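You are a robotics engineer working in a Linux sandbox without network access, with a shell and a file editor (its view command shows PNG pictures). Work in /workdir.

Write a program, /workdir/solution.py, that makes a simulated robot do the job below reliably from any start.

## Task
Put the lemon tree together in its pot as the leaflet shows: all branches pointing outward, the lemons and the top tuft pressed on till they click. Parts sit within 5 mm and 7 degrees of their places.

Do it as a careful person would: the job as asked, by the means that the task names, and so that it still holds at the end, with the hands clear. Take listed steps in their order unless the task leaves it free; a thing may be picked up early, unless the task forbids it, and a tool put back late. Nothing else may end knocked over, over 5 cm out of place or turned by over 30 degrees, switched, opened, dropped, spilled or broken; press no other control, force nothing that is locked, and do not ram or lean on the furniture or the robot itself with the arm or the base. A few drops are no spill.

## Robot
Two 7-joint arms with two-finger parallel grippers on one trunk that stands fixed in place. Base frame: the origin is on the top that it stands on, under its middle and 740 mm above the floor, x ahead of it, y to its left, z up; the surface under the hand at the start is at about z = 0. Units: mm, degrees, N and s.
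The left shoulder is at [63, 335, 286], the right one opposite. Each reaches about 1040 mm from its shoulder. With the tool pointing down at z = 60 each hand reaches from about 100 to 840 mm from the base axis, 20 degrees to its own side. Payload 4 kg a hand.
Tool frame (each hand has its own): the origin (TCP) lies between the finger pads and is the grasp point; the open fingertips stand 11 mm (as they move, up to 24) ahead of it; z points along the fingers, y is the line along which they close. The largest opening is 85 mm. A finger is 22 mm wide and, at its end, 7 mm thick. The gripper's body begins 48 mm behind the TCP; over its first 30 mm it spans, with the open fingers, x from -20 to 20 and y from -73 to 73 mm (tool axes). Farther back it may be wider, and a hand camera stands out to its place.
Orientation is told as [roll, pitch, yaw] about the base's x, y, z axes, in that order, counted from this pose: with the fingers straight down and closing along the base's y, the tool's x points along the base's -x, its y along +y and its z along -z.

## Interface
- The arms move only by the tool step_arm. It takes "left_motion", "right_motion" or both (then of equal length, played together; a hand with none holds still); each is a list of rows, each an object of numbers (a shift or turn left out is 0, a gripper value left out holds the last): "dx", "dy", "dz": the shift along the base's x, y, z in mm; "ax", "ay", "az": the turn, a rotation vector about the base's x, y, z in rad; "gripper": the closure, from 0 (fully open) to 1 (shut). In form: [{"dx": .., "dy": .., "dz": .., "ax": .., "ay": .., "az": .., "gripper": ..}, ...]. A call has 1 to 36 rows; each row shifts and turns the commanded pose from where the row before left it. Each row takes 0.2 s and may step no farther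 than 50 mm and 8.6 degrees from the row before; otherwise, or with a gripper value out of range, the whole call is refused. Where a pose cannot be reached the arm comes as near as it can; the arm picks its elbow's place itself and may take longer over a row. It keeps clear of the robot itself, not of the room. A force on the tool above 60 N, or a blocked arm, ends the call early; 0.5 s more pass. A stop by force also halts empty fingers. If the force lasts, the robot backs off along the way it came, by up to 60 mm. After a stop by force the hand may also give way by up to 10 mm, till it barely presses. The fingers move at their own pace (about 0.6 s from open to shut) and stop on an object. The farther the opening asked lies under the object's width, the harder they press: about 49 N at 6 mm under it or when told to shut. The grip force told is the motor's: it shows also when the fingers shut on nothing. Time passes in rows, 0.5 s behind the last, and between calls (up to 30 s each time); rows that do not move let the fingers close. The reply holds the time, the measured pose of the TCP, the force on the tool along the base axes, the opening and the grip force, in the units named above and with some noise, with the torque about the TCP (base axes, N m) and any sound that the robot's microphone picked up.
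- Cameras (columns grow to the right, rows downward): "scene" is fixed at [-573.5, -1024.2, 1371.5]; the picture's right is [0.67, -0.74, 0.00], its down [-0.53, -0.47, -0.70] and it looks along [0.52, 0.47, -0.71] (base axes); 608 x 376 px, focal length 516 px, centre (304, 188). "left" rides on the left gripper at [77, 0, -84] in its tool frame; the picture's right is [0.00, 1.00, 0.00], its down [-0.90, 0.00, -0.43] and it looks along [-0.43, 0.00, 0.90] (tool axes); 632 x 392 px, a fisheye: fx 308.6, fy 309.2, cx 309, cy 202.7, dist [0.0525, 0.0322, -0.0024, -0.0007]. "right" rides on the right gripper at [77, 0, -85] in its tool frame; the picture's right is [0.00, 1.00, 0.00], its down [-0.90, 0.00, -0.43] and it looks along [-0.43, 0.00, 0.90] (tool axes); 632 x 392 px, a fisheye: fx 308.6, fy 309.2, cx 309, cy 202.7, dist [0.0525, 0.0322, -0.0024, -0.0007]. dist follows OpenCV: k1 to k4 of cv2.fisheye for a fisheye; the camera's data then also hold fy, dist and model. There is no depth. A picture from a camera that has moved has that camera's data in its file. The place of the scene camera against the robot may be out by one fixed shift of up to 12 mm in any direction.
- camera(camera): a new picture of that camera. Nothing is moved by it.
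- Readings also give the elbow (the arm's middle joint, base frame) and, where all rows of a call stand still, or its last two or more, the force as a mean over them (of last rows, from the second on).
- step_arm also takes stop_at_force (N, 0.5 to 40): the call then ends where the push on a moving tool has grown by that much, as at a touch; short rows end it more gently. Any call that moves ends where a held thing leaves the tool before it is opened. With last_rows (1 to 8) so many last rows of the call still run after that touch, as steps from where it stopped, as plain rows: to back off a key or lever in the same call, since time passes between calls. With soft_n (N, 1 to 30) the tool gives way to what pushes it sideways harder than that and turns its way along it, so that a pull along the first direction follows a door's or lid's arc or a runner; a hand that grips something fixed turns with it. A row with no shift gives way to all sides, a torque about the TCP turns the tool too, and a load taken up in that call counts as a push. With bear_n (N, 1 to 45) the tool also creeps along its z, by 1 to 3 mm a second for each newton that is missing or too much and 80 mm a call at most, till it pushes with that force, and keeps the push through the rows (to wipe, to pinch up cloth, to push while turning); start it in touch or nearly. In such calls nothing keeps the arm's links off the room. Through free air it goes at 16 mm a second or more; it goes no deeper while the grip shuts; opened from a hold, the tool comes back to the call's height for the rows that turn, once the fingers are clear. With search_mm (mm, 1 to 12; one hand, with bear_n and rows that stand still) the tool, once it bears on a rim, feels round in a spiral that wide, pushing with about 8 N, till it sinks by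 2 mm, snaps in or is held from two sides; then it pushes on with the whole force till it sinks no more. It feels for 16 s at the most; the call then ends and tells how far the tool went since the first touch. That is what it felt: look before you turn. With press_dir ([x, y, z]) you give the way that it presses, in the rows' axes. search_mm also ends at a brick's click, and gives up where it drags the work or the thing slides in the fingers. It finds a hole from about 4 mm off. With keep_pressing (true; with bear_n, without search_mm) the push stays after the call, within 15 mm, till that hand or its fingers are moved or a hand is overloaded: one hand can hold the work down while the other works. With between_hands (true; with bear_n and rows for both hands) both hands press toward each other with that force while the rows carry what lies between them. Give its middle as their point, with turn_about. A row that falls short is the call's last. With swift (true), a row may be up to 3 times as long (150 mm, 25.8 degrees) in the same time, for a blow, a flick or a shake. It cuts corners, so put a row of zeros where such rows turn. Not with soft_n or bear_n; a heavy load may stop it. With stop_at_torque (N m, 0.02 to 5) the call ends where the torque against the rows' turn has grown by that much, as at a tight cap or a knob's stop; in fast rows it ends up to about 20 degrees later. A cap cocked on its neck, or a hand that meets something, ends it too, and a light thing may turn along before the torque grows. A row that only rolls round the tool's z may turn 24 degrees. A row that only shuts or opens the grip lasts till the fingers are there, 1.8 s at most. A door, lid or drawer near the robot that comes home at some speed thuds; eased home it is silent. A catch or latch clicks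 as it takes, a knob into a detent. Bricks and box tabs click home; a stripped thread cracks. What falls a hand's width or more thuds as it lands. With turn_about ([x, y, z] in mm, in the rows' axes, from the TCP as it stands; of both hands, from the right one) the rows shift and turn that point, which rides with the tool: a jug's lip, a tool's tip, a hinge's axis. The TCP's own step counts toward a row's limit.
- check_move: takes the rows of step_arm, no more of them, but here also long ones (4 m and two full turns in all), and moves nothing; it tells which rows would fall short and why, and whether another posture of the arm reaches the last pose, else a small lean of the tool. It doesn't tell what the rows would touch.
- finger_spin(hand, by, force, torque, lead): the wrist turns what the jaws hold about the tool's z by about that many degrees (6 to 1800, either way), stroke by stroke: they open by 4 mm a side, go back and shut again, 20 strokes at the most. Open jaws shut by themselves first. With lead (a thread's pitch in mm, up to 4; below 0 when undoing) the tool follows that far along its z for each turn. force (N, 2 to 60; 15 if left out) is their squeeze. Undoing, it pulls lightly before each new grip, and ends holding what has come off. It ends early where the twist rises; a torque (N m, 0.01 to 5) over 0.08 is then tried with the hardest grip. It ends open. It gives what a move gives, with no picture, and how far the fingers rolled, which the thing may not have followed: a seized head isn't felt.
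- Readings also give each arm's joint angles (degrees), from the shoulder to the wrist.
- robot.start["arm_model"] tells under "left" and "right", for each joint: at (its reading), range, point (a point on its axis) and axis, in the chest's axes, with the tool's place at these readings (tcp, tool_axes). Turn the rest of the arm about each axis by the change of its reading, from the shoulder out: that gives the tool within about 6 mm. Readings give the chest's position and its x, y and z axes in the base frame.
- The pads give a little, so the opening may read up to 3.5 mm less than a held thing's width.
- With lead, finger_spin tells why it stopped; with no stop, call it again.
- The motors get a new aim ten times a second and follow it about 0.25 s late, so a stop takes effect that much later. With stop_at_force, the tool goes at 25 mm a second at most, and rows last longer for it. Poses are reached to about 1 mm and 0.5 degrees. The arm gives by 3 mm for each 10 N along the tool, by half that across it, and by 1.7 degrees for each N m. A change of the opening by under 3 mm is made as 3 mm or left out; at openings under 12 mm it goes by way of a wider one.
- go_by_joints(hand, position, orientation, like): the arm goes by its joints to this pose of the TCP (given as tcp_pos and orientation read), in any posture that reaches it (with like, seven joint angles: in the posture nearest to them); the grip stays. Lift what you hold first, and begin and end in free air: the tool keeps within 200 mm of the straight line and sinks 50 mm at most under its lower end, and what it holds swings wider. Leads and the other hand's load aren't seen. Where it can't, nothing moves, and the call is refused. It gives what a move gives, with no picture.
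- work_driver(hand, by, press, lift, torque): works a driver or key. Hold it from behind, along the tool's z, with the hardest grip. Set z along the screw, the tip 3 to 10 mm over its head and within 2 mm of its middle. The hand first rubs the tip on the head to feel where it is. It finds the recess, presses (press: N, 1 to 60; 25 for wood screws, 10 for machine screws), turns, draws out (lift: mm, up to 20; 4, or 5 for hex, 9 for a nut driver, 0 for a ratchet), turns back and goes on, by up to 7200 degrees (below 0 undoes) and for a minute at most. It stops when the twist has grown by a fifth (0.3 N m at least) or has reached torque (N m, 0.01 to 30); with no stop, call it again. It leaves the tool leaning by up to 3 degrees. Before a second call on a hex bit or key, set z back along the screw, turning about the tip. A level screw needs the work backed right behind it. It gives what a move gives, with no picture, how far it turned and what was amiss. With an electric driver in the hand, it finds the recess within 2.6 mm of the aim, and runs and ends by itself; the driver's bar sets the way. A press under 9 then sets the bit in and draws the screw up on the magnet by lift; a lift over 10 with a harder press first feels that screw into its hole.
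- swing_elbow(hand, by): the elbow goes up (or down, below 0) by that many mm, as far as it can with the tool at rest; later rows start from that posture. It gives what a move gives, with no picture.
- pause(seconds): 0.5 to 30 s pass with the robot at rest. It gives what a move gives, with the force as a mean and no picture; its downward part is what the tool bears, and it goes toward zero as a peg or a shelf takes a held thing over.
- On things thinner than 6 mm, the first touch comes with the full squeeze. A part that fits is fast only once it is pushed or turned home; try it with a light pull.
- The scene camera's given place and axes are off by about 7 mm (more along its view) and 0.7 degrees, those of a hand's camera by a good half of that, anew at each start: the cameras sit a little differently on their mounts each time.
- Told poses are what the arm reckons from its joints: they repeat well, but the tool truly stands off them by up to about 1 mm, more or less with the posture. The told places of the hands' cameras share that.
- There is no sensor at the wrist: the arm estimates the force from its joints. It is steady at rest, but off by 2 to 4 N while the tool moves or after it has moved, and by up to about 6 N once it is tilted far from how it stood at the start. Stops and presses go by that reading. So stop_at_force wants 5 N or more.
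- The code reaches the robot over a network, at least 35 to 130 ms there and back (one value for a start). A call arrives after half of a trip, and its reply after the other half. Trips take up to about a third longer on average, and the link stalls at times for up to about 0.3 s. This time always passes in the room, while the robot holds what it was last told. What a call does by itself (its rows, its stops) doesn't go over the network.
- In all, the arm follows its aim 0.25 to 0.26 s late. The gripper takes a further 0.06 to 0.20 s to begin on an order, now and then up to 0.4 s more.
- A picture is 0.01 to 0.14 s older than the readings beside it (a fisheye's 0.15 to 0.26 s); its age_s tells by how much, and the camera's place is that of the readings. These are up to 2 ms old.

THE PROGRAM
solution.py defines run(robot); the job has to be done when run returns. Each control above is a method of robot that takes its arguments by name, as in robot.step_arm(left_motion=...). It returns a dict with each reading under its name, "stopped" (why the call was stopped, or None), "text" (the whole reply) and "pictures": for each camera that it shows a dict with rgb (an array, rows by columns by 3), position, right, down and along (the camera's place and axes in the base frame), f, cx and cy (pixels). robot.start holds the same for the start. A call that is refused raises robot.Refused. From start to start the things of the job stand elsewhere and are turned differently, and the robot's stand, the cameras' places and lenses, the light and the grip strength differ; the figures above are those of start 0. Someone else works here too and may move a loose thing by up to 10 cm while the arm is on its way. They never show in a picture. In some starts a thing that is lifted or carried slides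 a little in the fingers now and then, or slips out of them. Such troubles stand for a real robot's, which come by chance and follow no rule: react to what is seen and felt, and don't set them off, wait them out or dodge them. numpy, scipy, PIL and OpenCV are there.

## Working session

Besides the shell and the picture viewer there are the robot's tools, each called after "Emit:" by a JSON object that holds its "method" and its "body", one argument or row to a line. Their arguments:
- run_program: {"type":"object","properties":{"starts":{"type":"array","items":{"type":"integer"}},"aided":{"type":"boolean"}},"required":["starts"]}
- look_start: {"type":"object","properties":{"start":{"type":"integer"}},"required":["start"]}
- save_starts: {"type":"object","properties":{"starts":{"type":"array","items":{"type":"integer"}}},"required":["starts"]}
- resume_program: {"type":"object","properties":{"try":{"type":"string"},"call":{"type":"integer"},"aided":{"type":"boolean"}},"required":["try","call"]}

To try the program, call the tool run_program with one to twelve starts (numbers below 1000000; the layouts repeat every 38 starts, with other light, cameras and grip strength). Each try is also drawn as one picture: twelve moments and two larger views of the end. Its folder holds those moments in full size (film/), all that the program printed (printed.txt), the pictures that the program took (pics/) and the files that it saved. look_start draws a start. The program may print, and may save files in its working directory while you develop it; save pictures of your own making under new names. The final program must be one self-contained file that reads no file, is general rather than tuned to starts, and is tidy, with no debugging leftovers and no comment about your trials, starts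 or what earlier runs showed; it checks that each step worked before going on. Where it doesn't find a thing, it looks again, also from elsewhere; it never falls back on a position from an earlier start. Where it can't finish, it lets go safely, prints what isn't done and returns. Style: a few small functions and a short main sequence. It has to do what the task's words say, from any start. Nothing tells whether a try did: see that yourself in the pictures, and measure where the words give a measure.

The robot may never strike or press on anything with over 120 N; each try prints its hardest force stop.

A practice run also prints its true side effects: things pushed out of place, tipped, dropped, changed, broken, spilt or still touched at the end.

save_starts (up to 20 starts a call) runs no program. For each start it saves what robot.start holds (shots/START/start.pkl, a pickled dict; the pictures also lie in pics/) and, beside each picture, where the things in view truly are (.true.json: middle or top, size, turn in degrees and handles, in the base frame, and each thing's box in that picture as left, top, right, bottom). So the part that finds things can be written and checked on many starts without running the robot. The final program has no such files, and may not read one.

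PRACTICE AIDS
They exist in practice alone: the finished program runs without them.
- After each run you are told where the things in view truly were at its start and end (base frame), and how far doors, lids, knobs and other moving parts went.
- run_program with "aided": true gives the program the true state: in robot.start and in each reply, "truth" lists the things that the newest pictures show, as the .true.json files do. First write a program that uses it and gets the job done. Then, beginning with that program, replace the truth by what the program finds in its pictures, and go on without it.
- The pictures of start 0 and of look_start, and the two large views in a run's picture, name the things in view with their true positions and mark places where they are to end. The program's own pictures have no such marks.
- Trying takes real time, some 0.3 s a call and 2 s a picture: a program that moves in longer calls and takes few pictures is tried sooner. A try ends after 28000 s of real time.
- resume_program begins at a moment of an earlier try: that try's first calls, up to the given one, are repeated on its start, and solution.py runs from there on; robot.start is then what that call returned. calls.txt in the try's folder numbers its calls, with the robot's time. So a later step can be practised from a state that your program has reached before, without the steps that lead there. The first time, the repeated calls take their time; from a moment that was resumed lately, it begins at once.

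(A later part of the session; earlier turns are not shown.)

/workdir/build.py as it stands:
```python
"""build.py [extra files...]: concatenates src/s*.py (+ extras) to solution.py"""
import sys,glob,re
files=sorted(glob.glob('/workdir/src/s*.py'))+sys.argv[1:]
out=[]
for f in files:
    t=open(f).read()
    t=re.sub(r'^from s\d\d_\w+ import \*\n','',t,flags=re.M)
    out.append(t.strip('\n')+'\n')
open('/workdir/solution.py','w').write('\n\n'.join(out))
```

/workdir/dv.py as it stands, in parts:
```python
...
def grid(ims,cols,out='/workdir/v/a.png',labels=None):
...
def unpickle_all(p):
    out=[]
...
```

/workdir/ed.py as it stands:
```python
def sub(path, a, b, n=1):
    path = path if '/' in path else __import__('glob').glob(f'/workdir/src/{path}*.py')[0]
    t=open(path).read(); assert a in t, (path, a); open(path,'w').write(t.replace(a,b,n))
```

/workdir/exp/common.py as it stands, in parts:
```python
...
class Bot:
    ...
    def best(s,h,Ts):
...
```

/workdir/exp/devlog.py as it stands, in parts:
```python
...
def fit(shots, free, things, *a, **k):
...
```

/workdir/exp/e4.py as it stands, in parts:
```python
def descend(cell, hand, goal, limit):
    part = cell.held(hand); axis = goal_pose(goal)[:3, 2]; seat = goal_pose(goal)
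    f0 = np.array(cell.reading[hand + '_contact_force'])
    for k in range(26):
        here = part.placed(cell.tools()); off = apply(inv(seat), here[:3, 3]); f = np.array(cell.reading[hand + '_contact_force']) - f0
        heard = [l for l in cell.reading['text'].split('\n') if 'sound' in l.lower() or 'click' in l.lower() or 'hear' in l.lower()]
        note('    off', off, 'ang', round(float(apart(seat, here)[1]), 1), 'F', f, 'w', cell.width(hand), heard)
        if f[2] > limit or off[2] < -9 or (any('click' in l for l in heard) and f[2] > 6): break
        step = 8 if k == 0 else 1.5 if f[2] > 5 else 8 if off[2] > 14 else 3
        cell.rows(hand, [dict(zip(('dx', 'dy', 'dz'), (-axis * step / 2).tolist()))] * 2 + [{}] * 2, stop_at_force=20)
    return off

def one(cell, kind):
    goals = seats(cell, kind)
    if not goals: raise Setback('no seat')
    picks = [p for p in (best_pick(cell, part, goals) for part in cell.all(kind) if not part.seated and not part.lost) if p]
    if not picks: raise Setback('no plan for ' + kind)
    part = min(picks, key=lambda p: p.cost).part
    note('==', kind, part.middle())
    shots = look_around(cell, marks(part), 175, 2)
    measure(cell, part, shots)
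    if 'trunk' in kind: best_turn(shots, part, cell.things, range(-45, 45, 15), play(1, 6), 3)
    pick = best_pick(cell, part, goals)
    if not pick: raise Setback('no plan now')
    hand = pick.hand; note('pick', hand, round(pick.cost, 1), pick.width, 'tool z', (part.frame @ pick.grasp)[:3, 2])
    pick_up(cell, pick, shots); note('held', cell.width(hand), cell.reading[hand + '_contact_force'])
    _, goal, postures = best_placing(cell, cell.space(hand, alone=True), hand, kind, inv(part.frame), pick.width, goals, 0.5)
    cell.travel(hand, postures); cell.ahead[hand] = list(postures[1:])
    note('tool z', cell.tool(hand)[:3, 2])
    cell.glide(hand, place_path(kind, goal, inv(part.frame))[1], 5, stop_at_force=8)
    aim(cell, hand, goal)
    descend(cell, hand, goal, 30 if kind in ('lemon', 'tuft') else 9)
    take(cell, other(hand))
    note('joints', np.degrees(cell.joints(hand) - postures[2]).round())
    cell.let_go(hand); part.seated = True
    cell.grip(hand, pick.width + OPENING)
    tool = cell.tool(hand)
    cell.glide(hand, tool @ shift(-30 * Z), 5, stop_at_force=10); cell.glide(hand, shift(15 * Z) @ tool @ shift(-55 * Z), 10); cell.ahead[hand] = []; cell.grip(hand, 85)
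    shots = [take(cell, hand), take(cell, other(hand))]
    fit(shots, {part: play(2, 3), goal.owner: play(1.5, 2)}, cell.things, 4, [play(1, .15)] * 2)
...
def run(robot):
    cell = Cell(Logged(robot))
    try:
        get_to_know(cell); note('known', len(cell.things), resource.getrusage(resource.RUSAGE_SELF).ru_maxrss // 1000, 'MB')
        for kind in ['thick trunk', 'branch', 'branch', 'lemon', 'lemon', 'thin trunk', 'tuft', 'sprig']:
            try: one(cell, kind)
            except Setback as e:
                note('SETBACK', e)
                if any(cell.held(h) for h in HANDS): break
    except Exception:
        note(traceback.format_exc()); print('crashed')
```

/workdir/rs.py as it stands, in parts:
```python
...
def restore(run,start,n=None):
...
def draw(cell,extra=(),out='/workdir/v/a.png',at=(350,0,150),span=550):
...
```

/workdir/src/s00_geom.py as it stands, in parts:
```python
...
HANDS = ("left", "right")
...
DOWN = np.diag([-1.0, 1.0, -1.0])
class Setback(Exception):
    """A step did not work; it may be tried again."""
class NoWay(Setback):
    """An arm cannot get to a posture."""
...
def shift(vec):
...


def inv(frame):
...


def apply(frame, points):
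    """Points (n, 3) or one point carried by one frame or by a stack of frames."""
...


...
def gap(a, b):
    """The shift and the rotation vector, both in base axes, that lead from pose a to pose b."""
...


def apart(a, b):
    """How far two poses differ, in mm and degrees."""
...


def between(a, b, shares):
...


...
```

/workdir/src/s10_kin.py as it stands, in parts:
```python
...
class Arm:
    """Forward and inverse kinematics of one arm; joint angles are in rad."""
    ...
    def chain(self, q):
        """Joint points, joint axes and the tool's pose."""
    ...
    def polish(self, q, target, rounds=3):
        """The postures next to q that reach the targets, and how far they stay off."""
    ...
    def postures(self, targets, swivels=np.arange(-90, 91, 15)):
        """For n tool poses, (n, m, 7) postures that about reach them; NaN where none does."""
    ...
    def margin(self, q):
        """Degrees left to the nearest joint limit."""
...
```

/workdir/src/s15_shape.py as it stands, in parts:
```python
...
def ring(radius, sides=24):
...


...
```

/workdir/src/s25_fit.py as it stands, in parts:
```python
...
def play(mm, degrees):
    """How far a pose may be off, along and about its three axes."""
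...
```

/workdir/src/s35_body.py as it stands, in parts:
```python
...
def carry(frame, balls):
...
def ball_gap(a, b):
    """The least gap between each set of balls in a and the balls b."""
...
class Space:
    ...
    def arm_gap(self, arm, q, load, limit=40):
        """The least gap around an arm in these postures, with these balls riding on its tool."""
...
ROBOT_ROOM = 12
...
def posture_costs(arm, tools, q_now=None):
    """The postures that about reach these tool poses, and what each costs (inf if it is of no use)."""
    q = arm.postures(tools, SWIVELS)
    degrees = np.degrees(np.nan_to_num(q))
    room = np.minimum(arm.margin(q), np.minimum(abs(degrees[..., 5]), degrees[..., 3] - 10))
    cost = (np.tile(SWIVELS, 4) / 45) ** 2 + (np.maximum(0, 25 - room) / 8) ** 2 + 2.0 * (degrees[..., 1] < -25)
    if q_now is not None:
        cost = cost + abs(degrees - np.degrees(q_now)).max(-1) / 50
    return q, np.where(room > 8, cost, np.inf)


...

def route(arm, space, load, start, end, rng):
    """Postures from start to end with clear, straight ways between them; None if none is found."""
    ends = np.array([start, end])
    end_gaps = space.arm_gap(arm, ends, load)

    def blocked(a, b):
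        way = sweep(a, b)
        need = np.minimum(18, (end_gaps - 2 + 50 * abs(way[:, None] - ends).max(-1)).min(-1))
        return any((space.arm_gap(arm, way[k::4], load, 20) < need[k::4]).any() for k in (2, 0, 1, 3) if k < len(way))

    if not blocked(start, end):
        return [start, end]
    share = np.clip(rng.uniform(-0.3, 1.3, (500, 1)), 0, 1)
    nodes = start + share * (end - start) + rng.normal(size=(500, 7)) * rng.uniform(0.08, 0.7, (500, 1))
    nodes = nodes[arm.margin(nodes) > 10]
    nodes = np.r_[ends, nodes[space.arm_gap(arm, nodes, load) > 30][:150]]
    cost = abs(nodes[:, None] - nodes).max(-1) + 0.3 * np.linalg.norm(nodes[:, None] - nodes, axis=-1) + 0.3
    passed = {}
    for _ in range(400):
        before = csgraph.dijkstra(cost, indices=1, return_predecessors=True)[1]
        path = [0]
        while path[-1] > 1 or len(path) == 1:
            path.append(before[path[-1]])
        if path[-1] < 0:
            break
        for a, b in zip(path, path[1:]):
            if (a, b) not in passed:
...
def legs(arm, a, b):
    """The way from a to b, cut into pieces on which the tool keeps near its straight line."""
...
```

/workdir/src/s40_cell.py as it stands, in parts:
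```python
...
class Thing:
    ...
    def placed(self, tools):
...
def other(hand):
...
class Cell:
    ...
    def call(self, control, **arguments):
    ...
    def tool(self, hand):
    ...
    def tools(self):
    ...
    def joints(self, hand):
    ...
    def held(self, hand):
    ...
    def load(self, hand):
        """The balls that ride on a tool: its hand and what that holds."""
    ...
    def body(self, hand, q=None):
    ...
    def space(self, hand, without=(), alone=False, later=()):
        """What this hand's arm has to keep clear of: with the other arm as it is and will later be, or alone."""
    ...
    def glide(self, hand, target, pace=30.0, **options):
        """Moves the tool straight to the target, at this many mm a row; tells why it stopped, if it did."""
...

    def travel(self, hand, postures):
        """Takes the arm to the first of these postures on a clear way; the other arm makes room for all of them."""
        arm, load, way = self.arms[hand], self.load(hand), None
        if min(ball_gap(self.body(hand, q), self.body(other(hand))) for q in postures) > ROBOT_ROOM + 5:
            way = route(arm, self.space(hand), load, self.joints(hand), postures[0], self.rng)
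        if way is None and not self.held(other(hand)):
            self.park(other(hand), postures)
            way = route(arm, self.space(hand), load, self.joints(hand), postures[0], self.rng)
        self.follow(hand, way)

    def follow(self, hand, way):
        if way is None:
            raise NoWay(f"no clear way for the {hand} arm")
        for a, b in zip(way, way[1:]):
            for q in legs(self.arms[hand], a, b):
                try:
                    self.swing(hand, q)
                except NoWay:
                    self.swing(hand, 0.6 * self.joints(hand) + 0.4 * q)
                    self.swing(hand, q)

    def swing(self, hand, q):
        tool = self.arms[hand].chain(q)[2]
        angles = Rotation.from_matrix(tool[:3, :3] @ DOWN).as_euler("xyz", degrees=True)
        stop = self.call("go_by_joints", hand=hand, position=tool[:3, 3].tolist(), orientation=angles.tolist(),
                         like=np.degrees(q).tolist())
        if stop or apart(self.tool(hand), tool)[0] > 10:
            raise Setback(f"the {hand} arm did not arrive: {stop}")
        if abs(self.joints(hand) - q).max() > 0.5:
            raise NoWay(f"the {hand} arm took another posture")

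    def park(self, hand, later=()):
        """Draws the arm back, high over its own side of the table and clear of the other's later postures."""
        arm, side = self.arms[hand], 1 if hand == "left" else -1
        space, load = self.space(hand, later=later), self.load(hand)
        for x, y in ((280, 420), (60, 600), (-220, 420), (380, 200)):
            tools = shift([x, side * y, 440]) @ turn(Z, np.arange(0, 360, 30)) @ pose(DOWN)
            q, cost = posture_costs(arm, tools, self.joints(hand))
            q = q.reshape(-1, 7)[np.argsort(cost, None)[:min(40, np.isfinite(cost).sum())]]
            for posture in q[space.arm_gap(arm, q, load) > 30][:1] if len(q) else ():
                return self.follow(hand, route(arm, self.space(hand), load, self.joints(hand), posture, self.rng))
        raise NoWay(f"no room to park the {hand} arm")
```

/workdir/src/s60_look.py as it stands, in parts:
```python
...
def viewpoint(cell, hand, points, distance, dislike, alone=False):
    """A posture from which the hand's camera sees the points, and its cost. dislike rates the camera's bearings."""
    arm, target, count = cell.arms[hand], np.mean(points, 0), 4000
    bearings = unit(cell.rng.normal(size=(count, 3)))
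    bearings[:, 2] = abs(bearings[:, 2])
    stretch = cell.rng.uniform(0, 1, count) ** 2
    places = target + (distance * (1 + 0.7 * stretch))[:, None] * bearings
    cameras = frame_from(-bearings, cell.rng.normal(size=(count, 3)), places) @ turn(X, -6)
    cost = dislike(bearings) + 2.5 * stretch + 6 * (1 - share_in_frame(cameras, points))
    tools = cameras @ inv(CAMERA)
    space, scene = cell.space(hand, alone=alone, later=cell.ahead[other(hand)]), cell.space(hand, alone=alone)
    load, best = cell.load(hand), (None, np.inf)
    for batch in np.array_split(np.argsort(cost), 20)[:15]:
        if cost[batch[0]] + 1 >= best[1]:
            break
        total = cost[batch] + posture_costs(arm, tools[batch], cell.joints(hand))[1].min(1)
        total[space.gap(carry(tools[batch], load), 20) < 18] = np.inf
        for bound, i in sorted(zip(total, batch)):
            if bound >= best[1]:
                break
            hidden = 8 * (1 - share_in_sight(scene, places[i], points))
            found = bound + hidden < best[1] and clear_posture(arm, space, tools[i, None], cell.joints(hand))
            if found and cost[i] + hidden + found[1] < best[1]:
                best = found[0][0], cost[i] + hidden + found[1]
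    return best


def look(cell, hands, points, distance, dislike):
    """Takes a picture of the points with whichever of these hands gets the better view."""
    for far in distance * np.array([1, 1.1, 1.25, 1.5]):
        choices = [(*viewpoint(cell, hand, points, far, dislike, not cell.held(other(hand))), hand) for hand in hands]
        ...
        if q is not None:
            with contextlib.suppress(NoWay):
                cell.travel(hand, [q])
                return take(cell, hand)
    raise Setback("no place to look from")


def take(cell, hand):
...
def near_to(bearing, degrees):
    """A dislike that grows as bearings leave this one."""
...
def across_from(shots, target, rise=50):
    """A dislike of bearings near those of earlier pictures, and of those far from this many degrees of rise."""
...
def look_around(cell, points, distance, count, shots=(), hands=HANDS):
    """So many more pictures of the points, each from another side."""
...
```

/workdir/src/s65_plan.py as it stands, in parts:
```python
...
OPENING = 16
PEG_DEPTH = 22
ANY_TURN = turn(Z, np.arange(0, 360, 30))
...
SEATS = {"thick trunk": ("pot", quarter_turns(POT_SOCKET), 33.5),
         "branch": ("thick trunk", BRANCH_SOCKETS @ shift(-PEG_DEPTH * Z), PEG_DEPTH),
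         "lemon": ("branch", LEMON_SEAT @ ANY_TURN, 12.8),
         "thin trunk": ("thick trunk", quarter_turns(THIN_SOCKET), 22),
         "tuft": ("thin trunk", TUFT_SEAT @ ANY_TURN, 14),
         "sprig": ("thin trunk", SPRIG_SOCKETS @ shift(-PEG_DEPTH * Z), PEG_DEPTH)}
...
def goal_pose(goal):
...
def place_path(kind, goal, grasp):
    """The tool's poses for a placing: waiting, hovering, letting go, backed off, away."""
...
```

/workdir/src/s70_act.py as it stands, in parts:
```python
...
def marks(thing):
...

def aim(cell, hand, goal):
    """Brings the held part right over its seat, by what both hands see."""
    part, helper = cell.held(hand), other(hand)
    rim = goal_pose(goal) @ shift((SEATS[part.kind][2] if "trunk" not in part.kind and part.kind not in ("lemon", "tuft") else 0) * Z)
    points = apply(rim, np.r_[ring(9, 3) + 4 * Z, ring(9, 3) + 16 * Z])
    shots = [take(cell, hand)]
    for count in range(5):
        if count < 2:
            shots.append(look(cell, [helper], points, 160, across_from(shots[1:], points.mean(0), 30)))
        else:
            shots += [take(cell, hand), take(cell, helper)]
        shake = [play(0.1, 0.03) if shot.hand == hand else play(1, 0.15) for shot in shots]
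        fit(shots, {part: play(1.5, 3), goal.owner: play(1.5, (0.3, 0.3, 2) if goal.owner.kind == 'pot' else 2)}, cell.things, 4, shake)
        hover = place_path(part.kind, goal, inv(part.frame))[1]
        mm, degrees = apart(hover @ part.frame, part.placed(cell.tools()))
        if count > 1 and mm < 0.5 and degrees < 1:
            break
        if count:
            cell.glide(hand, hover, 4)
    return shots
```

```bash
cd /workdir && cat > t15.py <<'E'
from rs import *
import glob
for d in sorted(glob.glob('runs/00[6-9]_*')):
    L=unpickle_all(d+'/log.pkl'); arms={h:Arm(L[0][2]['arm_model'][h],L[0][2]['chest position']) for h in HANDS}; last=L[0][2]
    for n,l in enumerate(L):
        if l[0]=='go_by_joints':
            h=l[1]['hand']; a=np.array(last[h+'_joint angles']); b=np.array(l[1]['like']); T=arms[h].chain(np.radians(np.linspace(a,b,15)))[2]; p=T[:,:3,3]
            hold=last[h+'_grasp_force']>5
            if hold or isinstance(l[2],str):
                bow=np.linalg.norm(p-np.linspace(p[0],p[-1],15),axis=1).max()
                print(d[5:],n,'REF' if isinstance(l[2],str) else 'ok ',a.round(),b.round(),'bow',round(bow),'sink',round(p[[0,-1],2].min()-p[:,2].min()),'len',round(np.linalg.norm(p[0]-p[-1])),'rot',round(apart(T[0],T[-1])[1]),'ori',np.round(l[1]['orientation']))
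        if isinstance(l[2],dict) and 'left_tcp_pos' in l[2]: last=l[2]
E
python3 t15.py | sed 's/\. / /g; s/  */ /g'; tail -n 16 runs/008_start9/notes.txt | head -9 | cut -c1-200
```

```text
006_start0 90 ok [-18 38 -0 101 14 58 28.] [-34 28 -8 87 -5 79 84.] bow 7 sink 0 len 142 rot 45 ori [ -15 6 -125.]
006_start0 91 ok [-35 28 -8 87 -5 80 84.] [-18 48 -20 93 -31 82 140.] bow 31 sink 3 len 329 rot 80 ori [ -2 60 -56.]
006_start7 96 ok [ 55 54 -4 72 -143 -71 52.] [ 70 48 10 79 -141 -65 5.] bow 2 sink 0 len 69 rot 45 ori [-37 21 81.]
006_start7 97 ok [ 69 48 8 79 -140 -65 5.] [ 96 37 24 91 -139 -39 -92.] bow 14 sink 0 len 215 rot 91 ori [ 0 -45 16.]
006_start9 96 ok [ 99 42 21 90 -15 54 -140.] [ 46 47 3 72 -49 78 -87.] bow 39 sink 0 len 227 rot 50 ori [ 25 -41 110.]
006_start9 97 ok [ 46 47 2 72 -48 78 -87.] [ 28 60 0 70 -69 92 -48.] bow 10 sink 2 len 113 rot 36 ori [ -2 -75 135.]
007_start0 99 ok [ -3 39 23 102 -1 57 43.] [ -7 37 5 95 -13 90 90.] bow 17 sink 0 len 216 rot 66 ori [ -42 7 -110.]
007_start0 100 ok [ -8 37 3 95 -13 90 89.] [-18 48 -20 93 -31 82 141.] bow 14 sink 12 len 163 rot 68 ori [ 1 60 -54.]
007_start0 172 ok [ 60 63 -35 49 -139 -76 88.] [ -11 29 -65 101 -152 -68 49.] bow 70 sink 0 len 436 rot 66 ori [ -0 -0 111.]
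007_start11 96 ok [-29 31 29 118 -30 66 -91.] [-41 22 10 108 23 19 -72.] bow 73 sink 13 len 355 rot 92 ori [-20 29 74.]
007_start11 97 REF [-42 22 9 108 23 19 -72.] [-54 14 -10 97 76 -27 -52.] bow 74 sink 0 len 395 rot 96 ori [ 52 72 -144.]
007_start7 95 ok [ 47 56 -20 72 -132 -77 46.] [ 56 51 -8 73 -130 -74 21.] bow 2 sink 0 len 72 rot 28 ori [-28 33 97.]
007_start7 96 ok [ 55 51 -10 73 -128 -75 20.] [ 96 38 24 90 -138 -40 -94.] bow 17 sink 0 len 248 rot 109 ori [ 1 -45 14.]
007_start9 97 ok [ 99 42 22 90 -16 54 -140.] [ 75 36 16 77 -38 69 -110.] bow 14 sink 0 len 176 rot 30 ori [ 12 -23 115.]
007_start9 98 ok [ 74 36 14 77 -37 68 -111.] [ 28 60 0 69 -69 92 -48.] bow 35 sink 17 len 232 rot 53 ori [ -2 -75 135.]
008_start0 96 ok [-31 40 -21 101 27 62 15.] [-18 34 -15 94 -16 91 121.] bow 17 sink 0 len 277 rot 105 ori [-25 38 -75.]
008_start0 97 ok [-17 34 -14 94 -16 91 122.] [-18 49 -20 93 -31 83 140.] bow 3 sink 0 len 119 rot 27 ori [ -2 60 -56.]
008_start0 159 ok [ 88 64 48 51 144 -75 123.] [ 81 54 33 60 117 -48 113.] bow 24 sink 0 len 181 rot 53 ori [-33 -23 153.]
008_start0 160 REF [ 81 54 32 59 118 -48 112.] [ 51 34 17 82 58 7 101.] bow 119 sink 0 len 541 rot 116 ori [ 14 -62 10.]
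008_start0 161 ok [ 81 54 32 59 118 -48 112.] [ 69 46 26 68 94 -26 108.] bow 20 sink 0 len 229 rot 47 ori [-43 -49 121.]
008_start0 162 REF [ 70 46 27 68 93 -27 108.] [ 51 34 17 82 58 7 101.] bow 48 sink 0 len 360 rot 70 ori [ 14 -62 10.]
008_start11 96 ok [-70 23 -34 126 -0 44 52.] [ -4 36 -4 101 37 90 41.] bow 54 sink 2 len 119 rot 75 ori [ -18 -53 -114.]
008_start11 97 ok [ -4 36 -3 101 36 90 41.] [38 55 0 82 61 95 39.] bow 45 sink 1 len 332 rot 58 ori [ 1 -74 -78.]
008_start7 96 ok [ 66 55 18 73 20 65 -116.] [ 82 30 18 90 -4 39 -135.] bow 20 sink 0 len 299 rot 50 ori [-20 -11 113.]
008_start7 97 ok [ 82 30 17 90 -4 39 -135.] [ 74 34 -3 90 -56 -10 -123.] bow 62 sink 0 len 207 rot 57 ori [ -8 -61 78.]
008_start7 98 REF [ 73 34 -5 90 -57 -11 -121.] [ 67 39 -24 90 -108 -60 -110.] bow 55 sink 0 len 210 rot 57 ori [ -1 -45 17.]
008_start7 99 ok [ 73 34 -5 90 -57 -11 -121.] [ 71 36 -12 90 -77 -30 -117.] bow 10 sink 0 len 65 rot 23 ori [ 8 -61 42.]
008_start7 100 ok [ 70 36 -13 91 -76 -30 -118.] [ 67 39 -24 90 -108 -60 -110.] bow 21 sink 0 len 165 rot 36 ori [ -1 -45 17.]
008_start7 159 ok [ 66 48 -18 76 5 56 -98.] [ 62 50 -16 59 -4 62 -57.] bow 4 sink 0 len 133 rot 33 ori [ -17 -8 -166.]
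008_start7 160 ok [ 61 50 -18 59 -2 62 -58.] [64 55 -0 32 -0 94 41.] bow 14 sink 0 len 151 rot 94 ori [ -0 -0 -75.]
008_start7 218 ok [-27 26 -1 117 22 35 88.] [ 30 5 37 105 -16 58 16.] bow 32 sink 0 len 332 rot 83 ori [ 8 15 179.]
008_start7 219 ok [ 26 5 33 105 -15 57 15.] [ 61 13 54 113 -17 75 -15.] bow 17 sink 0 len 205 rot 36 ori [ -0 -16 -164.]
008_start7 281 ok [ 72 62 -15 40 15 64 -4.] [ 63 50 -17 44 3 86 92.] bow 6 sink 0 len 169 rot 88 ori [ 2 10 -13.]
008_start7 282 ok [ 63 50 -18 44 3 86 91.] [ 53 45 -20 51 -2 91 113.] bow 3 sink 0 len 94 rot 15 ori [ 1 17 0.]
[56 t=64 r=52 c=4]   fit0 find_racks rack 4.3mm 0.2d ag=0.00/0.00/0.00 rack 5.8mm 0.1d ag=0.94/0.97/0.95
[75 t=109 r=100 c=18]   fit1 calibrate rack 0.9mm 0.0d ag=1.00/0.97/0.96 rack 1.2mm 0.1d ag=0.89/0.82/0.00
[75 t=109 r=104 c=20]   fit2 calibrate rack 0.0mm 0.0d ag=1.00/0.97/0.95 rack 0.0mm 0.0d ag=0.89/0.82/0.00
[75 t=109 r=149 c=43] known 19 272 MB
[75 t=109 r=151 c=45] == thick trunk [116.42 137.22  21.72]
[82 t=154 r=182 c=53]   fit3 measure thick trunk 1.6mm 1.8d ag=1.00/0.99
[82 t=154 r=183 c=54] pick right 2.9 47.5 tool z [ 0.03 -0.07 -1.  ]
[89 t=169 r=192 c=55]   fit4 measure thick trunk 0.3mm 14.1d ag=1.00/0.99/1.00
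[89 t=169 r=192 c=55] SETBACK the thick trunk has shifted
```

```bash
cd /workdir && cat > t15.py <<'E'
from rs import *
import glob
rows=[]
for d in sorted(glob.glob('runs/0*_*')):
    if not __import__('os').path.exists(d+'/log.pkl'): continue
    L=unpickle_all(d+'/log.pkl'); arms={h:Arm(L[0][2]['arm_model'][h],L[0][2]['chest position']) for h in HANDS}; last=L[0][2]
    for n,l in enumerate(L):
        if l[0]=='go_by_joints':
            h=l[1]['hand']; a=np.array(last[h+'_joint angles']); b=np.array(l[1]['like']); T=arms[h].chain(np.radians(np.linspace(a,b,21)))[2]; p=T[:,:3,3]
            hold=last[h+'_grasp_force']>5
            if hold or isinstance(l[2],str):
                S=between(T[0],T[-1],np.linspace(0,1,21)); dev=apart(T,S)[1].max()
                g=T[:,2,:3]; ang=lambda u,v:np.degrees(np.arccos(np.clip(u@v,-1,1)))
                tilt=ang(g,-Z); from0=ang(g,g[0])
                rows.append((isinstance(l[2],str),f'{d[5:]} {n} dev {dev:.0f} tiltover {tilt.max()-max(tilt[0],tilt[-1]):.0f} tilts {tilt[0]:.0f} {tilt.max():.0f} {tilt[-1]:.0f} g0 {from0.max():.0f} {from0[-1]:.0f} extra {(from0+ang(g,g[-1])-from0[-1]).max():.0f}'))
        if isinstance(l[2],dict) and 'left_tcp_pos' in l[2]: last=l[2]
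for r in sorted(rows): print('REF' if r[0] else 'ok ',r[1])
E
python3 t15.py
```

```text
ok  006_start0 90 dev 4 tiltover 0 tilts 20 20 17 g0 30 30 extra 2
ok  006_start0 91 dev 5 tiltover 0 tilts 17 60 60 g0 55 55 extra 2
ok  006_start7 96 dev 2 tiltover 0 tilts 34 42 42 g0 35 35 extra 1
ok  006_start7 97 dev 9 tiltover 0 tilts 42 45 45 g0 74 74 extra 7
ok  006_start9 96 dev 10 tiltover 0 tilts 4 46 46 g0 50 50 extra 4
ok  006_start9 97 dev 4 tiltover 0 tilts 46 75 75 g0 36 36 extra 0
ok  007_start0 100 dev 4 tiltover 0 tilts 42 60 60 g0 62 62 extra 1
ok  007_start0 172 dev 6 tiltover 0 tilts 8 8 0 g0 11 9 extra 5
ok  007_start0 99 dev 3 tiltover 0 tilts 20 42 42 g0 49 49 extra 2
ok  007_start11 96 dev 1 tiltover 0 tilts 30 34 34 g0 57 57 extra 3
ok  007_start7 95 dev 1 tiltover 0 tilts 34 42 42 g0 24 24 extra 0
ok  007_start7 96 dev 12 tiltover 0 tilts 42 45 45 g0 82 82 extra 13
ok  007_start9 97 dev 3 tiltover 0 tilts 4 26 26 g0 30 30 extra 1
ok  007_start9 98 dev 12 tiltover 0 tilts 26 75 75 g0 52 52 extra 3
ok  008_start0 159 dev 2 tiltover 0 tilts 8 39 39 g0 45 45 extra 1
ok  008_start0 161 dev 1 tiltover 0 tilts 39 61 61 g0 27 27 extra 1
ok  008_start0 96 dev 10 tiltover 0 tilts 20 44 44 g0 62 62 extra 12
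ok  008_start0 97 dev 1 tiltover 0 tilts 44 60 60 g0 27 27 extra 0
ok  008_start11 96 dev 10 tiltover 0 tilts 16 55 55 g0 57 57 extra 0
ok  008_start11 97 dev 2 tiltover 0 tilts 55 74 74 g0 23 23 extra 0
ok  008_start7 100 dev 3 tiltover 0 tilts 62 62 45 g0 17 17 extra 1
ok  008_start7 159 dev 1 tiltover 0 tilts 9 18 18 g0 17 17 extra 1
ok  008_start7 160 dev 4 tiltover 0 tilts 18 18 0 g0 18 18 extra 5
ok  008_start7 218 dev 11 tiltover 0 tilts 13 17 17 g0 29 29 extra 11
ok  008_start7 219 dev 3 tiltover 0 tilts 17 17 16 g0 32 32 extra 1
ok  008_start7 281 dev 4 tiltover 0 tilts 15 15 11 g0 6 5 extra 3
ok  008_start7 282 dev 0 tiltover 0 tilts 11 17 17 g0 6 6 extra 0
ok  008_start7 96 dev 3 tiltover 0 tilts 34 34 23 g0 49 49 extra 1
ok  008_start7 97 dev 8 tiltover 0 tilts 23 61 61 g0 50 50 extra 1
ok  008_start7 99 dev 1 tiltover 1 tilts 61 63 62 g0 7 7 extra 1
REF 007_start11 97 dev 2 tiltover 0 tilts 35 79 79 g0 57 57 extra 5
REF 008_start0 160 dev 6 tiltover 4 tilts 39 68 63 g0 50 50 extra 11
REF 008_start0 162 dev 2 tiltover 4 tilts 61 68 63 g0 33 33 extra 2
REF 008_start7 98 dev 8 tiltover 2 tilts 61 63 45 g0 16 16 extra 8
```

```bash
cd /workdir && cat > t12.py <<'E'
from rs import *
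for k,dz in ((7,24),(11,44)):
    cell,log=restore(8,k); hand='right'; part=cell.held(hand); F=part.placed(cell.tools())
    rim=F@shift(-dz*Z)
    points=apply(rim,np.r_[ring(9,3)+4*Z,ring(9,3)+16*Z])
    q=cell.joints(hand); arm=cell.arms[hand]; T=cell.tool(hand)
    later=[arm.polish(q,t,5)[0] for t in (shift(-dz*Z)@T,shift(-dz*Z)@T@shift(-30*Z),shift((15-dz)*Z)@T@shift(-55*Z))]
    cell.ahead[hand]=later
    print('gap now',cell.space('left').arm_gap(cell.arms['left'],cell.joints('left'),cell.load('left')),np.degrees(cell.joints('left')).round())
    for d in (160,200,260):
        t0=time.process_time(); r=viewpoint(cell,'left',points,d,across_from([],points.mean(0),30)); print(k,d,r[1],None if r[0] is None else np.degrees(r[0]).round(),time.process_time()-t0)
        if r[0] is not None:
            t0=time.process_time(); w=route(cell.arms['left'],cell.space('left'),cell.load('left'),cell.joints('left'),r[0],cell.rng); print('   route',w and len(w),ball_gap(cell.body('left',r[0]),cell.body('right')),time.process_time()-t0); ex=[cell.body('left',r[0])]
    draw(cell,ex,f'v/b{k}.png')
grid([cv2.imread(f'v/b{k}.png')[...,::-1] for k in (7,11)],1)
E
python3 t12.py
```

```text
gap now 40.0 [-70.  48. -21. 113. -26.  90. 142.]
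7 160 3.276207876426997 [-83.  66. -50. 114. -13.  76. 151.] 2.069854612
   route 2 78.15810778032515 0.04379436300000039
7 200 2.453158081148539 [-65.  45. -22. 115. -27.  87. 149.] 1.082464807
   route 2 84.88530543772471 0.032287075000000165
7 260 1.405600316072348 [-84.  63. -34. 109. -19.  89. 148.] 0.4897414360000001
   route 2 134.2169718460652 0.03551966699999998
gap now 40.0 [ 23. -13.  32.  91.   7. 100.  10.]
11 160 5.617234733755455 [ 90.  70.  16.  83.  94.  62. -84.] 3.8585450110000004
   route None 40.575688958344415 2.555881052
11 200 3.9631323234381273 [  85.   63.    0.   90.  102.   71. -116.] 2.8644972309999996
   route 4 40.453692193179734 3.0260287629999993
11 260 2.501480556797263 [ 81.  55.   0. 102. 112.  62. -88.] 1.4057998189999985
   route 4 48.70961107636839 2.3743024389999974
```

View /workdir/v/a.png

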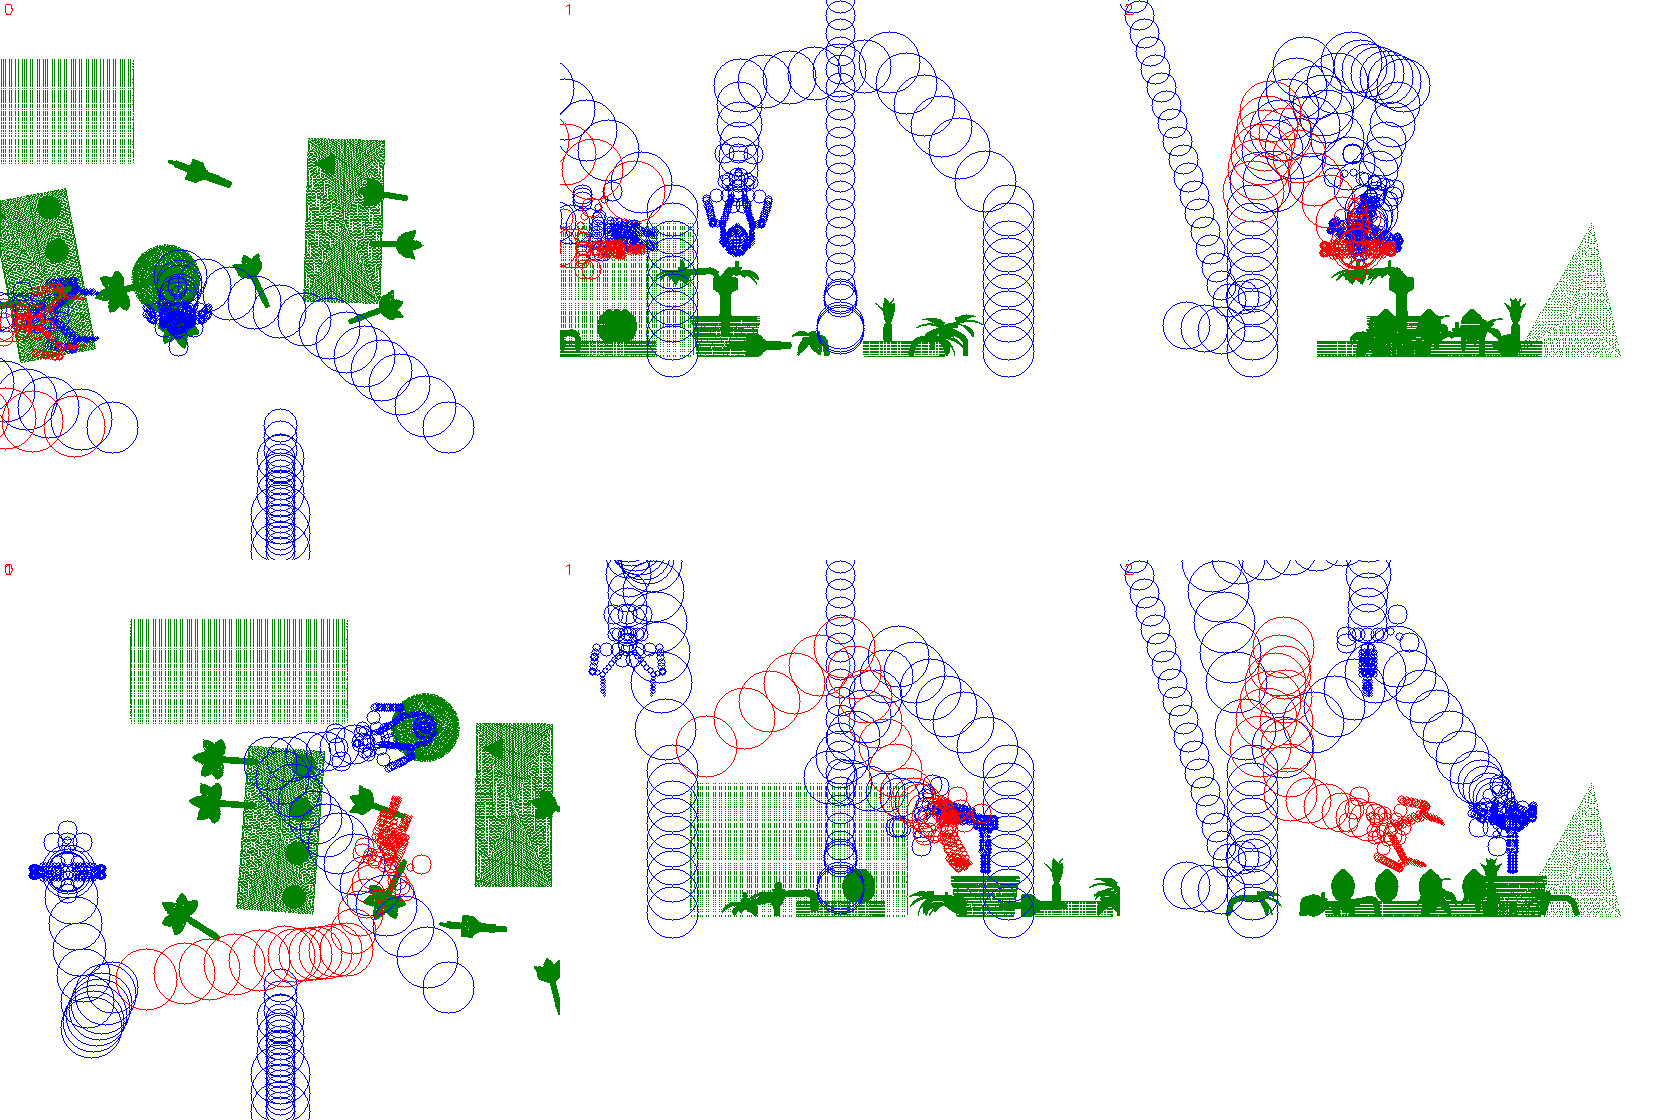

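```bash
cd /workdir && python3 - <<'E'
from ed import sub
sub('s35', '''+ 2.0 * (degrees[..., 1] < -25)
    if q_now is not None:
        cost = cost + abs(degrees - np.degrees(q_now)).max(-1) / 50
''','''+ 2.0 * (degrees[..., 1] < -25)
    cost += 1.5 * (degrees[..., 5] < 0)
    if q_now is not None:
        cost += abs(degrees - np.degrees(q_now)).max(-1) / 50 + 1.5 * (degrees[..., 5] * q_now[5] < 0)
''')
sub('s35', "def route(arm, space, load, start, end, rng):", "def route(arm, space, load, start, end, rng, direct=True):")
sub('s35', "    if not blocked(start, end):\n", "    if direct and not blocked(start, end):\n")
sub('s35', '''    nodes = nodes[arm.margin(nodes) > 10]
''','''    back, up = rng.uniform(0, 220, (2, 30, 1, 1))
    drawn_back = arm.polish(ends + np.zeros((30, 1, 1)), shift(up * Z) @ arm.chain(ends)[2] @ shift(-back * Z))[0]
    nodes = np.r_[drawn_back.reshape(-1, 7), nodes]
    nodes = nodes[arm.margin(nodes) > 10]
''')
sub('s35', "    passed = {}\n", "    cost[0, 1] = cost[1, 0] = np.inf\n    passed = {}\n")
sub('s35', "> 30][:150]]", "> 30][:180]]")
t=open('/workdir/src/s40_cell.py').read()
a=t.index('    def travel('); b=t.index('    def park(')
t=t[:a]+'''    def travel(self, hand, postures):
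        """Takes the arm to the first of these postures on a clear way; the other arm makes room for all of them."""
        if min(ball_gap(self.body(hand, q), self.body(other(hand))) for q in postures) > ROBOT_ROOM + 5:
            with contextlib.suppress(NoWay):
                return self.follow(hand, postures[0])
        if self.held(other(hand)):
            raise NoWay(f"no clear way for the {hand} arm")
        self.park(other(hand), postures)
        self.follow(hand, postures[0])

    def follow(self, hand, goal):
        arm = self.arms[hand]
        for attempt in range(4):
            way = route(arm, self.space(hand), self.load(hand), self.joints(hand), goal, self.rng, attempt == 0)
            if way is None:
                break
            with contextlib.suppress(NoWay):
                for a, b in zip(way, way[1:]):
                    for q in legs(arm, a, b):
                        self.swing(hand, q)
                return
        raise NoWay(f"no clear way for the {hand} arm")

    def swing(self, hand, q, splits=2):
        """One move by the joints, made in halves if the arm refuses it."""
        tool = self.arms[hand].chain(q)[2]
        angles = Rotation.from_matrix(tool[:3, :3] @ DOWN).as_euler("xyz", degrees=True)
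        try:
            stop = self.call("go_by_joints", hand=hand, position=tool[:3, 3].tolist(), orientation=angles.tolist(),
                             like=np.degrees(q).tolist())
        except NoWay:
            if not splits:
                raise
            self.swing(hand, (self.joints(hand) + q) / 2, splits - 1)
            return self.swing(hand, q, splits - 1)
        if stop or apart(self.tool(hand), tool)[0] > 10:
            raise Setback(f"the {hand} arm did not arrive: {stop}")
        if abs(self.joints(hand) - q).max() > 0.5:
            raise NoWay(f"the {hand} arm took another posture")

'''+t[b:]
t=t.replace('''                return self.follow(hand, route(arm, self.space(hand), load, self.joints(hand), posture, self.rng))''','''                with contextlib.suppress(NoWay):
                    return self.follow(hand, posture)''')
open('/workdir/src/s40_cell.py','w').write(t)
sub('s60', '''        total[space.gap(carry(tools[batch], load), 20) < 18] = np.inf
        for bound, i in sorted(zip(total, batch)):
''','''        batch, total = batch[total < best[1]], total[total < best[1]]
        clear = space.gap(carry(tools[batch], load), 20) > 18
        for bound, i in sorted(zip(total[clear], batch[clear])):
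''')
sub('s60', "np.array_split(np.argsort(cost), 20)[:15]:", "np.array_split(np.argsort(cost), 25)[:20]:")
sub('s60', 'raise Setback("no place to look from")', 'raise NoWay("no place to look from")')
sub('s60', "np.array([1, 1.1, 1.25, 1.5])", "np.array([1, 1.25, 1.6])")
sub('s65', "PEG_DEPTH = 22", "PEG_DEPTH = 20")
t=open('/workdir/src/s70_act.py').read()
t=t[:t.index('def aim(')]+'''def aim(cell, hand, goal):
    """Brings the held part right over its seat, by what both hands see."""
    part = cell.held(hand)
    rim = goal_pose(goal) @ shift((SEATS[part.kind][2] if part.kind in ("branch", "sprig") else 0) * Z)
    points = apply(rim, np.r_[ring(9, 3) + 4 * Z, ring(9, 3) + 16 * Z])
    shots, hands = [take(cell, hand)], [hand]
    with contextlib.suppress(NoWay):
        shots.append(look(cell, [other(hand)], points, 165, across_from(shots, points.mean(0), 30)))
        hands.append(other(hand))
    for _ in range(3):
        shake = [play(0.1, 0.03) if shot.hand == hand else play(1, 0.15) for shot in shots]
        fit(shots, {part: play(1.5, 3), goal.owner: play(1.5, (0.3, 0.3, 2) if goal.owner.kind == "pot" else 2)}, cell.things, 4, shake)
        hover = place_path(part.kind, goal, inv(part.frame))[1]
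        if sum(apart(hover @ part.frame, part.placed(cell.tools()))) < 1.5:
            break
        cell.glide(hand, hover, 4)
        shots += [take(cell, each) for each in hands]
    return shots
'''
open('/workdir/src/s70_act.py','w').write(t)
sub('/workdir/exp/e4.py', "['thick trunk', 'branch', 'branch', 'lemon', 'lemon', 'thin trunk', 'tuft', 'sprig']", "['thick trunk', 'branch', 'lemon', 'thin trunk', 'tuft', 'sprig']")
sub('/workdir/exp/e4.py', "    shots = look_around(cell, marks(part), 175, 2)\n", "    shots = [look(cell, HANDS, marks(part), 175, near_to(part.frame[:3, 2] + Z, 20))] if 'trunk' in kind else []\n    shots = look_around(cell, marks(part), 175, 2 - len(shots), shots)\n")
sub('/workdir/exp/e4.py', "    f0 = np.array(", "    for _ in range(2): cell.glide(hand, seat @ shift((SEATS[part.kind][2] + 3) * Z) @ inv(part.frame), 4)\n    f0 = np.array(")
sub('/workdir/exp/e4.py', "step = 8 if k == 0 else 1.5", "step = 1.5")
sub('/workdir/exp/e4.py', "else 8 if off[2] > 14 else 3", "else 8 if off[2] > 17 else 3\n        if part.kind in ('lemon', 'tuft') and f[2] > 5 and k % 2: take(cell, other(hand))")
sub('/workdir/exp/e4.py', "30 if kind in", "45 if kind in")
E
python3 t12.py; python3 build.py exp/devlog.py exp/e4.py
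```

```text
gap now 40.0 [-70.  48. -21. 113. -26.  90. 142.]
7 160 3.276207876426997 [-83.  66. -50. 114. -13.  76. 151.] 0.766518963
   route 2 78.15810778032515 0.044272984999999876
7 200 2.453158081148539 [-65.  45. -22. 115. -27.  87. 149.] 0.23647926900000016
   route 2 84.88530543772471 0.03131859400000003
7 260 1.405600316072348 [-84.  63. -34. 109. -19.  89. 148.] 0.14928032299999994
   route 2 134.2169718460652 0.036045149
gap now 40.0 [ 23. -13.  32.  91.   7. 100.  10.]
11 160 5.256536311249338 [ 81.  65.   0.  99. 116.  73. -90.] 1.462577984
   route None 55.57273018238536 3.1547528540000003
11 200 3.889229931298005 [ 84.  60.   0.  96. 105.  68. -83.] 1.1599424350000005
   route None 46.75766846308562 2.9325456780000003
11 260 2.8503252568217112 [  83.   63.    0.   96.  109.   72. -118.] 0.37211851699999876
   route None 51.19982166174228 2.8531950029999997
```

Emit:
{"method": "run_program", "body": {
  "starts": [0,9,7],
  "aided": true
}}

```text
start 0: the program ran to its end; ended at 670 s after 464 calls; force stops 0; side effects: none; picture: runs/009_start0/film.png
truly, at the start (base frame, mm): painted pot middle [400.0, -152.0, 40.0], turned 21.0 degrees; thick trunk middle [391.0, -509.0, 18.0], turned 107.0 degrees; thin trunk middle [583.0, -241.0, 21.0], turned 125.0 degrees; long branch middle [211.0, -142.0, 20.0], turned 180.0 degrees; blossom sprig middle [129.0, -472.0, 20.0], turned -71.0 degrees; long branch middle [282.0, 294.0, 20.0], turned 177.0 degrees; blossom sprig middle [178.0, -361.0, 25.0], turned 4.0 degrees; long branch middle [420.0, 213.0, 37.0], turned 93.0 degrees; blossom sprig middle [314.0, -543.0, 20.0], turned 94.0 degrees; long branch middle [506.0, 217.0, 37.0], turned 93.0 degrees; blossom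 sprig middle [632.0, -468.0, 20.0], turned 178.0 degrees; imitation lemon middle [256.0, 52.0, 61.0], turned -87.0 degrees; imitation lemon middle [342.0, 57.0, 61.0], turned -87.0 degrees; imitation lemon middle [428.0, 61.0, 61.0], turned -87.0 degrees; imitation lemon middle [514.0, 65.0, 61.0], turned -87.0 degrees; leaf tuft middle [490.0, -345.0, 72.0], turned -90.0 degrees
truly, at the end (base frame, mm): painted pot middle [400.0, -152.0, 40.0], turned 21.0 degrees; thick trunk middle [401.0, -152.0, 96.0], turned -159.0 degrees; thin trunk middle [405.0, -154.0, 198.0], turned 21.0 degrees; long branch middle [211.0, -142.0, 20.0], turned 180.0 degrees; blossom sprig middle [129.0, -472.0, 20.0], turned -71.0 degrees; long branch middle [430.0, -223.0, 158.0], turned -69.0 degrees; blossom sprig middle [178.0, -361.0, 25.0], turned 4.0 degrees; long branch middle [420.0, 213.0, 37.0], turned 93.0 degrees; blossom sprig middle [314.0, -543.0, 20.0], turned 95.0 degrees; long branch middle [506.0, 217.0, 37.0], turned 93.0 degrees; blossom sprig middle [461.0, -180.0, 231.0], turned -24.0 degrees; imitation lemon middle [256.0, 52.0, 61.0], turned -87.0 degrees; imitation lemon middle [342.0, 57.0, 61.0], turned -87.0 degrees; imitation lemon middle [435.0, -236.0, 203.0], turned 131.0 degrees; imitation lemon middle [514.0, 65.0, 61.0], turned -87.0 degrees; leaf tuft middle [410.0, -162.0, 292.0], turned 81.0 degrees

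start 9: the program ran to its end; ended at 444 s after 285 calls; force stops 0; side effects: none; picture: runs/009_start9/film.png
truly, at the start (base frame, mm): painted pot middle [388.0, 176.0, 40.0], turned -47.0 degrees; thick trunk middle [122.0, 122.0, 17.0], turned -157.0 degrees; thin trunk middle [204.0, 121.0, 21.0], turned -117.0 degrees; long branch middle [179.0, 569.0, 37.0], turned 85.0 degrees; blossom sprig middle [153.0, -183.0, 18.0], turned 83.0 degrees; long branch middle [265.0, 562.0, 37.0], turned 85.0 degrees; blossom sprig middle [187.0, 24.0, 20.0], turned -1.0 degrees; long branch middle [351.0, 555.0, 37.0], turned 85.0 degrees; blossom sprig middle [373.0, -189.0, 45.0], turned -90.0 degrees; long branch middle [436.0, 547.0, 37.0], turned 85.0 degrees; blossom sprig middle [619.0, -131.0, 20.0], turned 122.0 degrees; imitation lemon middle [167.0, 417.0, 61.0], turned -95.0 degrees; imitation lemon middle [252.0, 410.0, 61.0], turned -95.0 degrees; imitation lemon middle [338.0, 403.0, 61.0], turned -95.0 degrees; imitation lemon middle [424.0, 395.0, 61.0], turned -95.0 degrees; leaf tuft middle [440.0, -45.0, 72.0], turned -90.0 degrees
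truly, at the end (base frame, mm): painted pot middle [388.0, 176.0, 40.0], turned -47.0 degrees; thick trunk middle [388.0, 177.0, 96.0], turned -137.0 degrees; thin trunk middle [212.0, 138.0, 21.0], turned -116.0 degrees; long branch middle [179.0, 569.0, 37.0], turned 85.0 degrees; blossom sprig middle [153.0, -183.0, 18.0], turned 83.0 degrees; long branch middle [264.0, 562.0, 37.0], turned 85.0 degrees; blossom sprig middle [187.0, 24.0, 20.0], turned -1.0 degrees; long branch middle [350.0, 555.0, 37.0], turned 85.0 degrees; blossom sprig middle [373.0, -189.0, 45.0], turned -90.0 degrees; long branch middle [336.0, 233.0, 158.0], turned 133.0 degrees; blossom sprig middle [619.0, -131.0, 20.0], turned 122.0 degrees; imitation lemon middle [166.0, 417.0, 61.0], turned -95.0 degrees; imitation lemon middle [326.0, 242.0, 203.0], turned -60.0 degrees; imitation lemon middle [338.0, 403.0, 61.0], turned -95.0 degrees; imitation lemon middle [423.0, 396.0, 61.0], turned -95.0 degrees; leaf tuft middle [440.0, -45.0, 72.0], turned -90.0 degrees

start 7: the program ran to its end; ended at 695 s after 455 calls; force stops 0; side effects: none; picture: runs/009_start7/film.png
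truly, at the start (base frame, mm): painted pot middle [353.0, 224.0, 40.0], turned 106.0 degrees; thick trunk middle [519.0, -6.0, 17.0], turned -142.0 degrees; thin trunk middle [560.0, 157.0, 21.0], turned 159.0 degrees; long branch middle [176.0, 225.0, 20.0], turned -17.0 degrees; blossom sprig middle [349.0, 48.0, 20.0], turned 25.0 degrees; long branch middle [294.0, 572.0, 37.0], turned 101.0 degrees; blossom sprig middle [420.0, -229.0, 45.0], turned -92.0 degrees; long branch middle [379.0, 587.0, 37.0], turned 101.0 degrees; blossom sprig middle [288.0, -190.0, 20.0], turned -69.0 degrees; long branch middle [463.0, 603.0, 37.0], turned 101.0 degrees; blossom sprig middle [518.0, -203.0, 37.0], turned 81.0 degrees; imitation lemon middle [238.0, 406.0, 61.0], turned -79.0 degrees; imitation lemon middle [322.0, 422.0, 61.0], turned -79.0 degrees; imitation lemon middle [407.0, 437.0, 61.0], turned -79.0 degrees; imitation lemon middle [492.0, 453.0, 61.0], turned -79.0 degrees; leaf tuft middle [577.0, -89.0, 72.0], turned -92.0 degrees
truly, at the end (base frame, mm): painted pot middle [353.0, 224.0, 40.0], turned 106.0 degrees; thick trunk middle [353.0, 225.0, 96.0], turned 106.0 degrees; thin trunk middle [355.0, 224.0, 198.0], turned -164.0 degrees; long branch middle [427.0, 245.0, 158.0], turned 16.0 degrees; blossom sprig middle [349.0, 48.0, 20.0], turned 25.0 degrees; long branch middle [294.0, 572.0, 37.0], turned 101.0 degrees; blossom sprig middle [419.0, -229.0, 45.0], turned -92.0 degrees; long branch middle [379.0, 587.0, 37.0], turned 101.0 degrees; blossom sprig middle [288.0, -190.0, 20.0], turned -69.0 degrees; long branch middle [463.0, 603.0, 37.0], turned 101.0 degrees; blossom sprig middle [395.0, 281.0, 27.0], turned 122.0 degrees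; imitation lemon middle [238.0, 406.0, 61.0], turned -79.0 degrees; imitation lemon middle [322.0, 422.0, 61.0], turned -79.0 degrees; imitation lemon middle [407.0, 438.0, 61.0], turned -79.0 degrees; imitation lemon middle [440.0, 248.0, 203.0], turned 159.0 degrees; leaf tuft middle [355.0, 229.0, 292.0], turned -73.0 degrees
```

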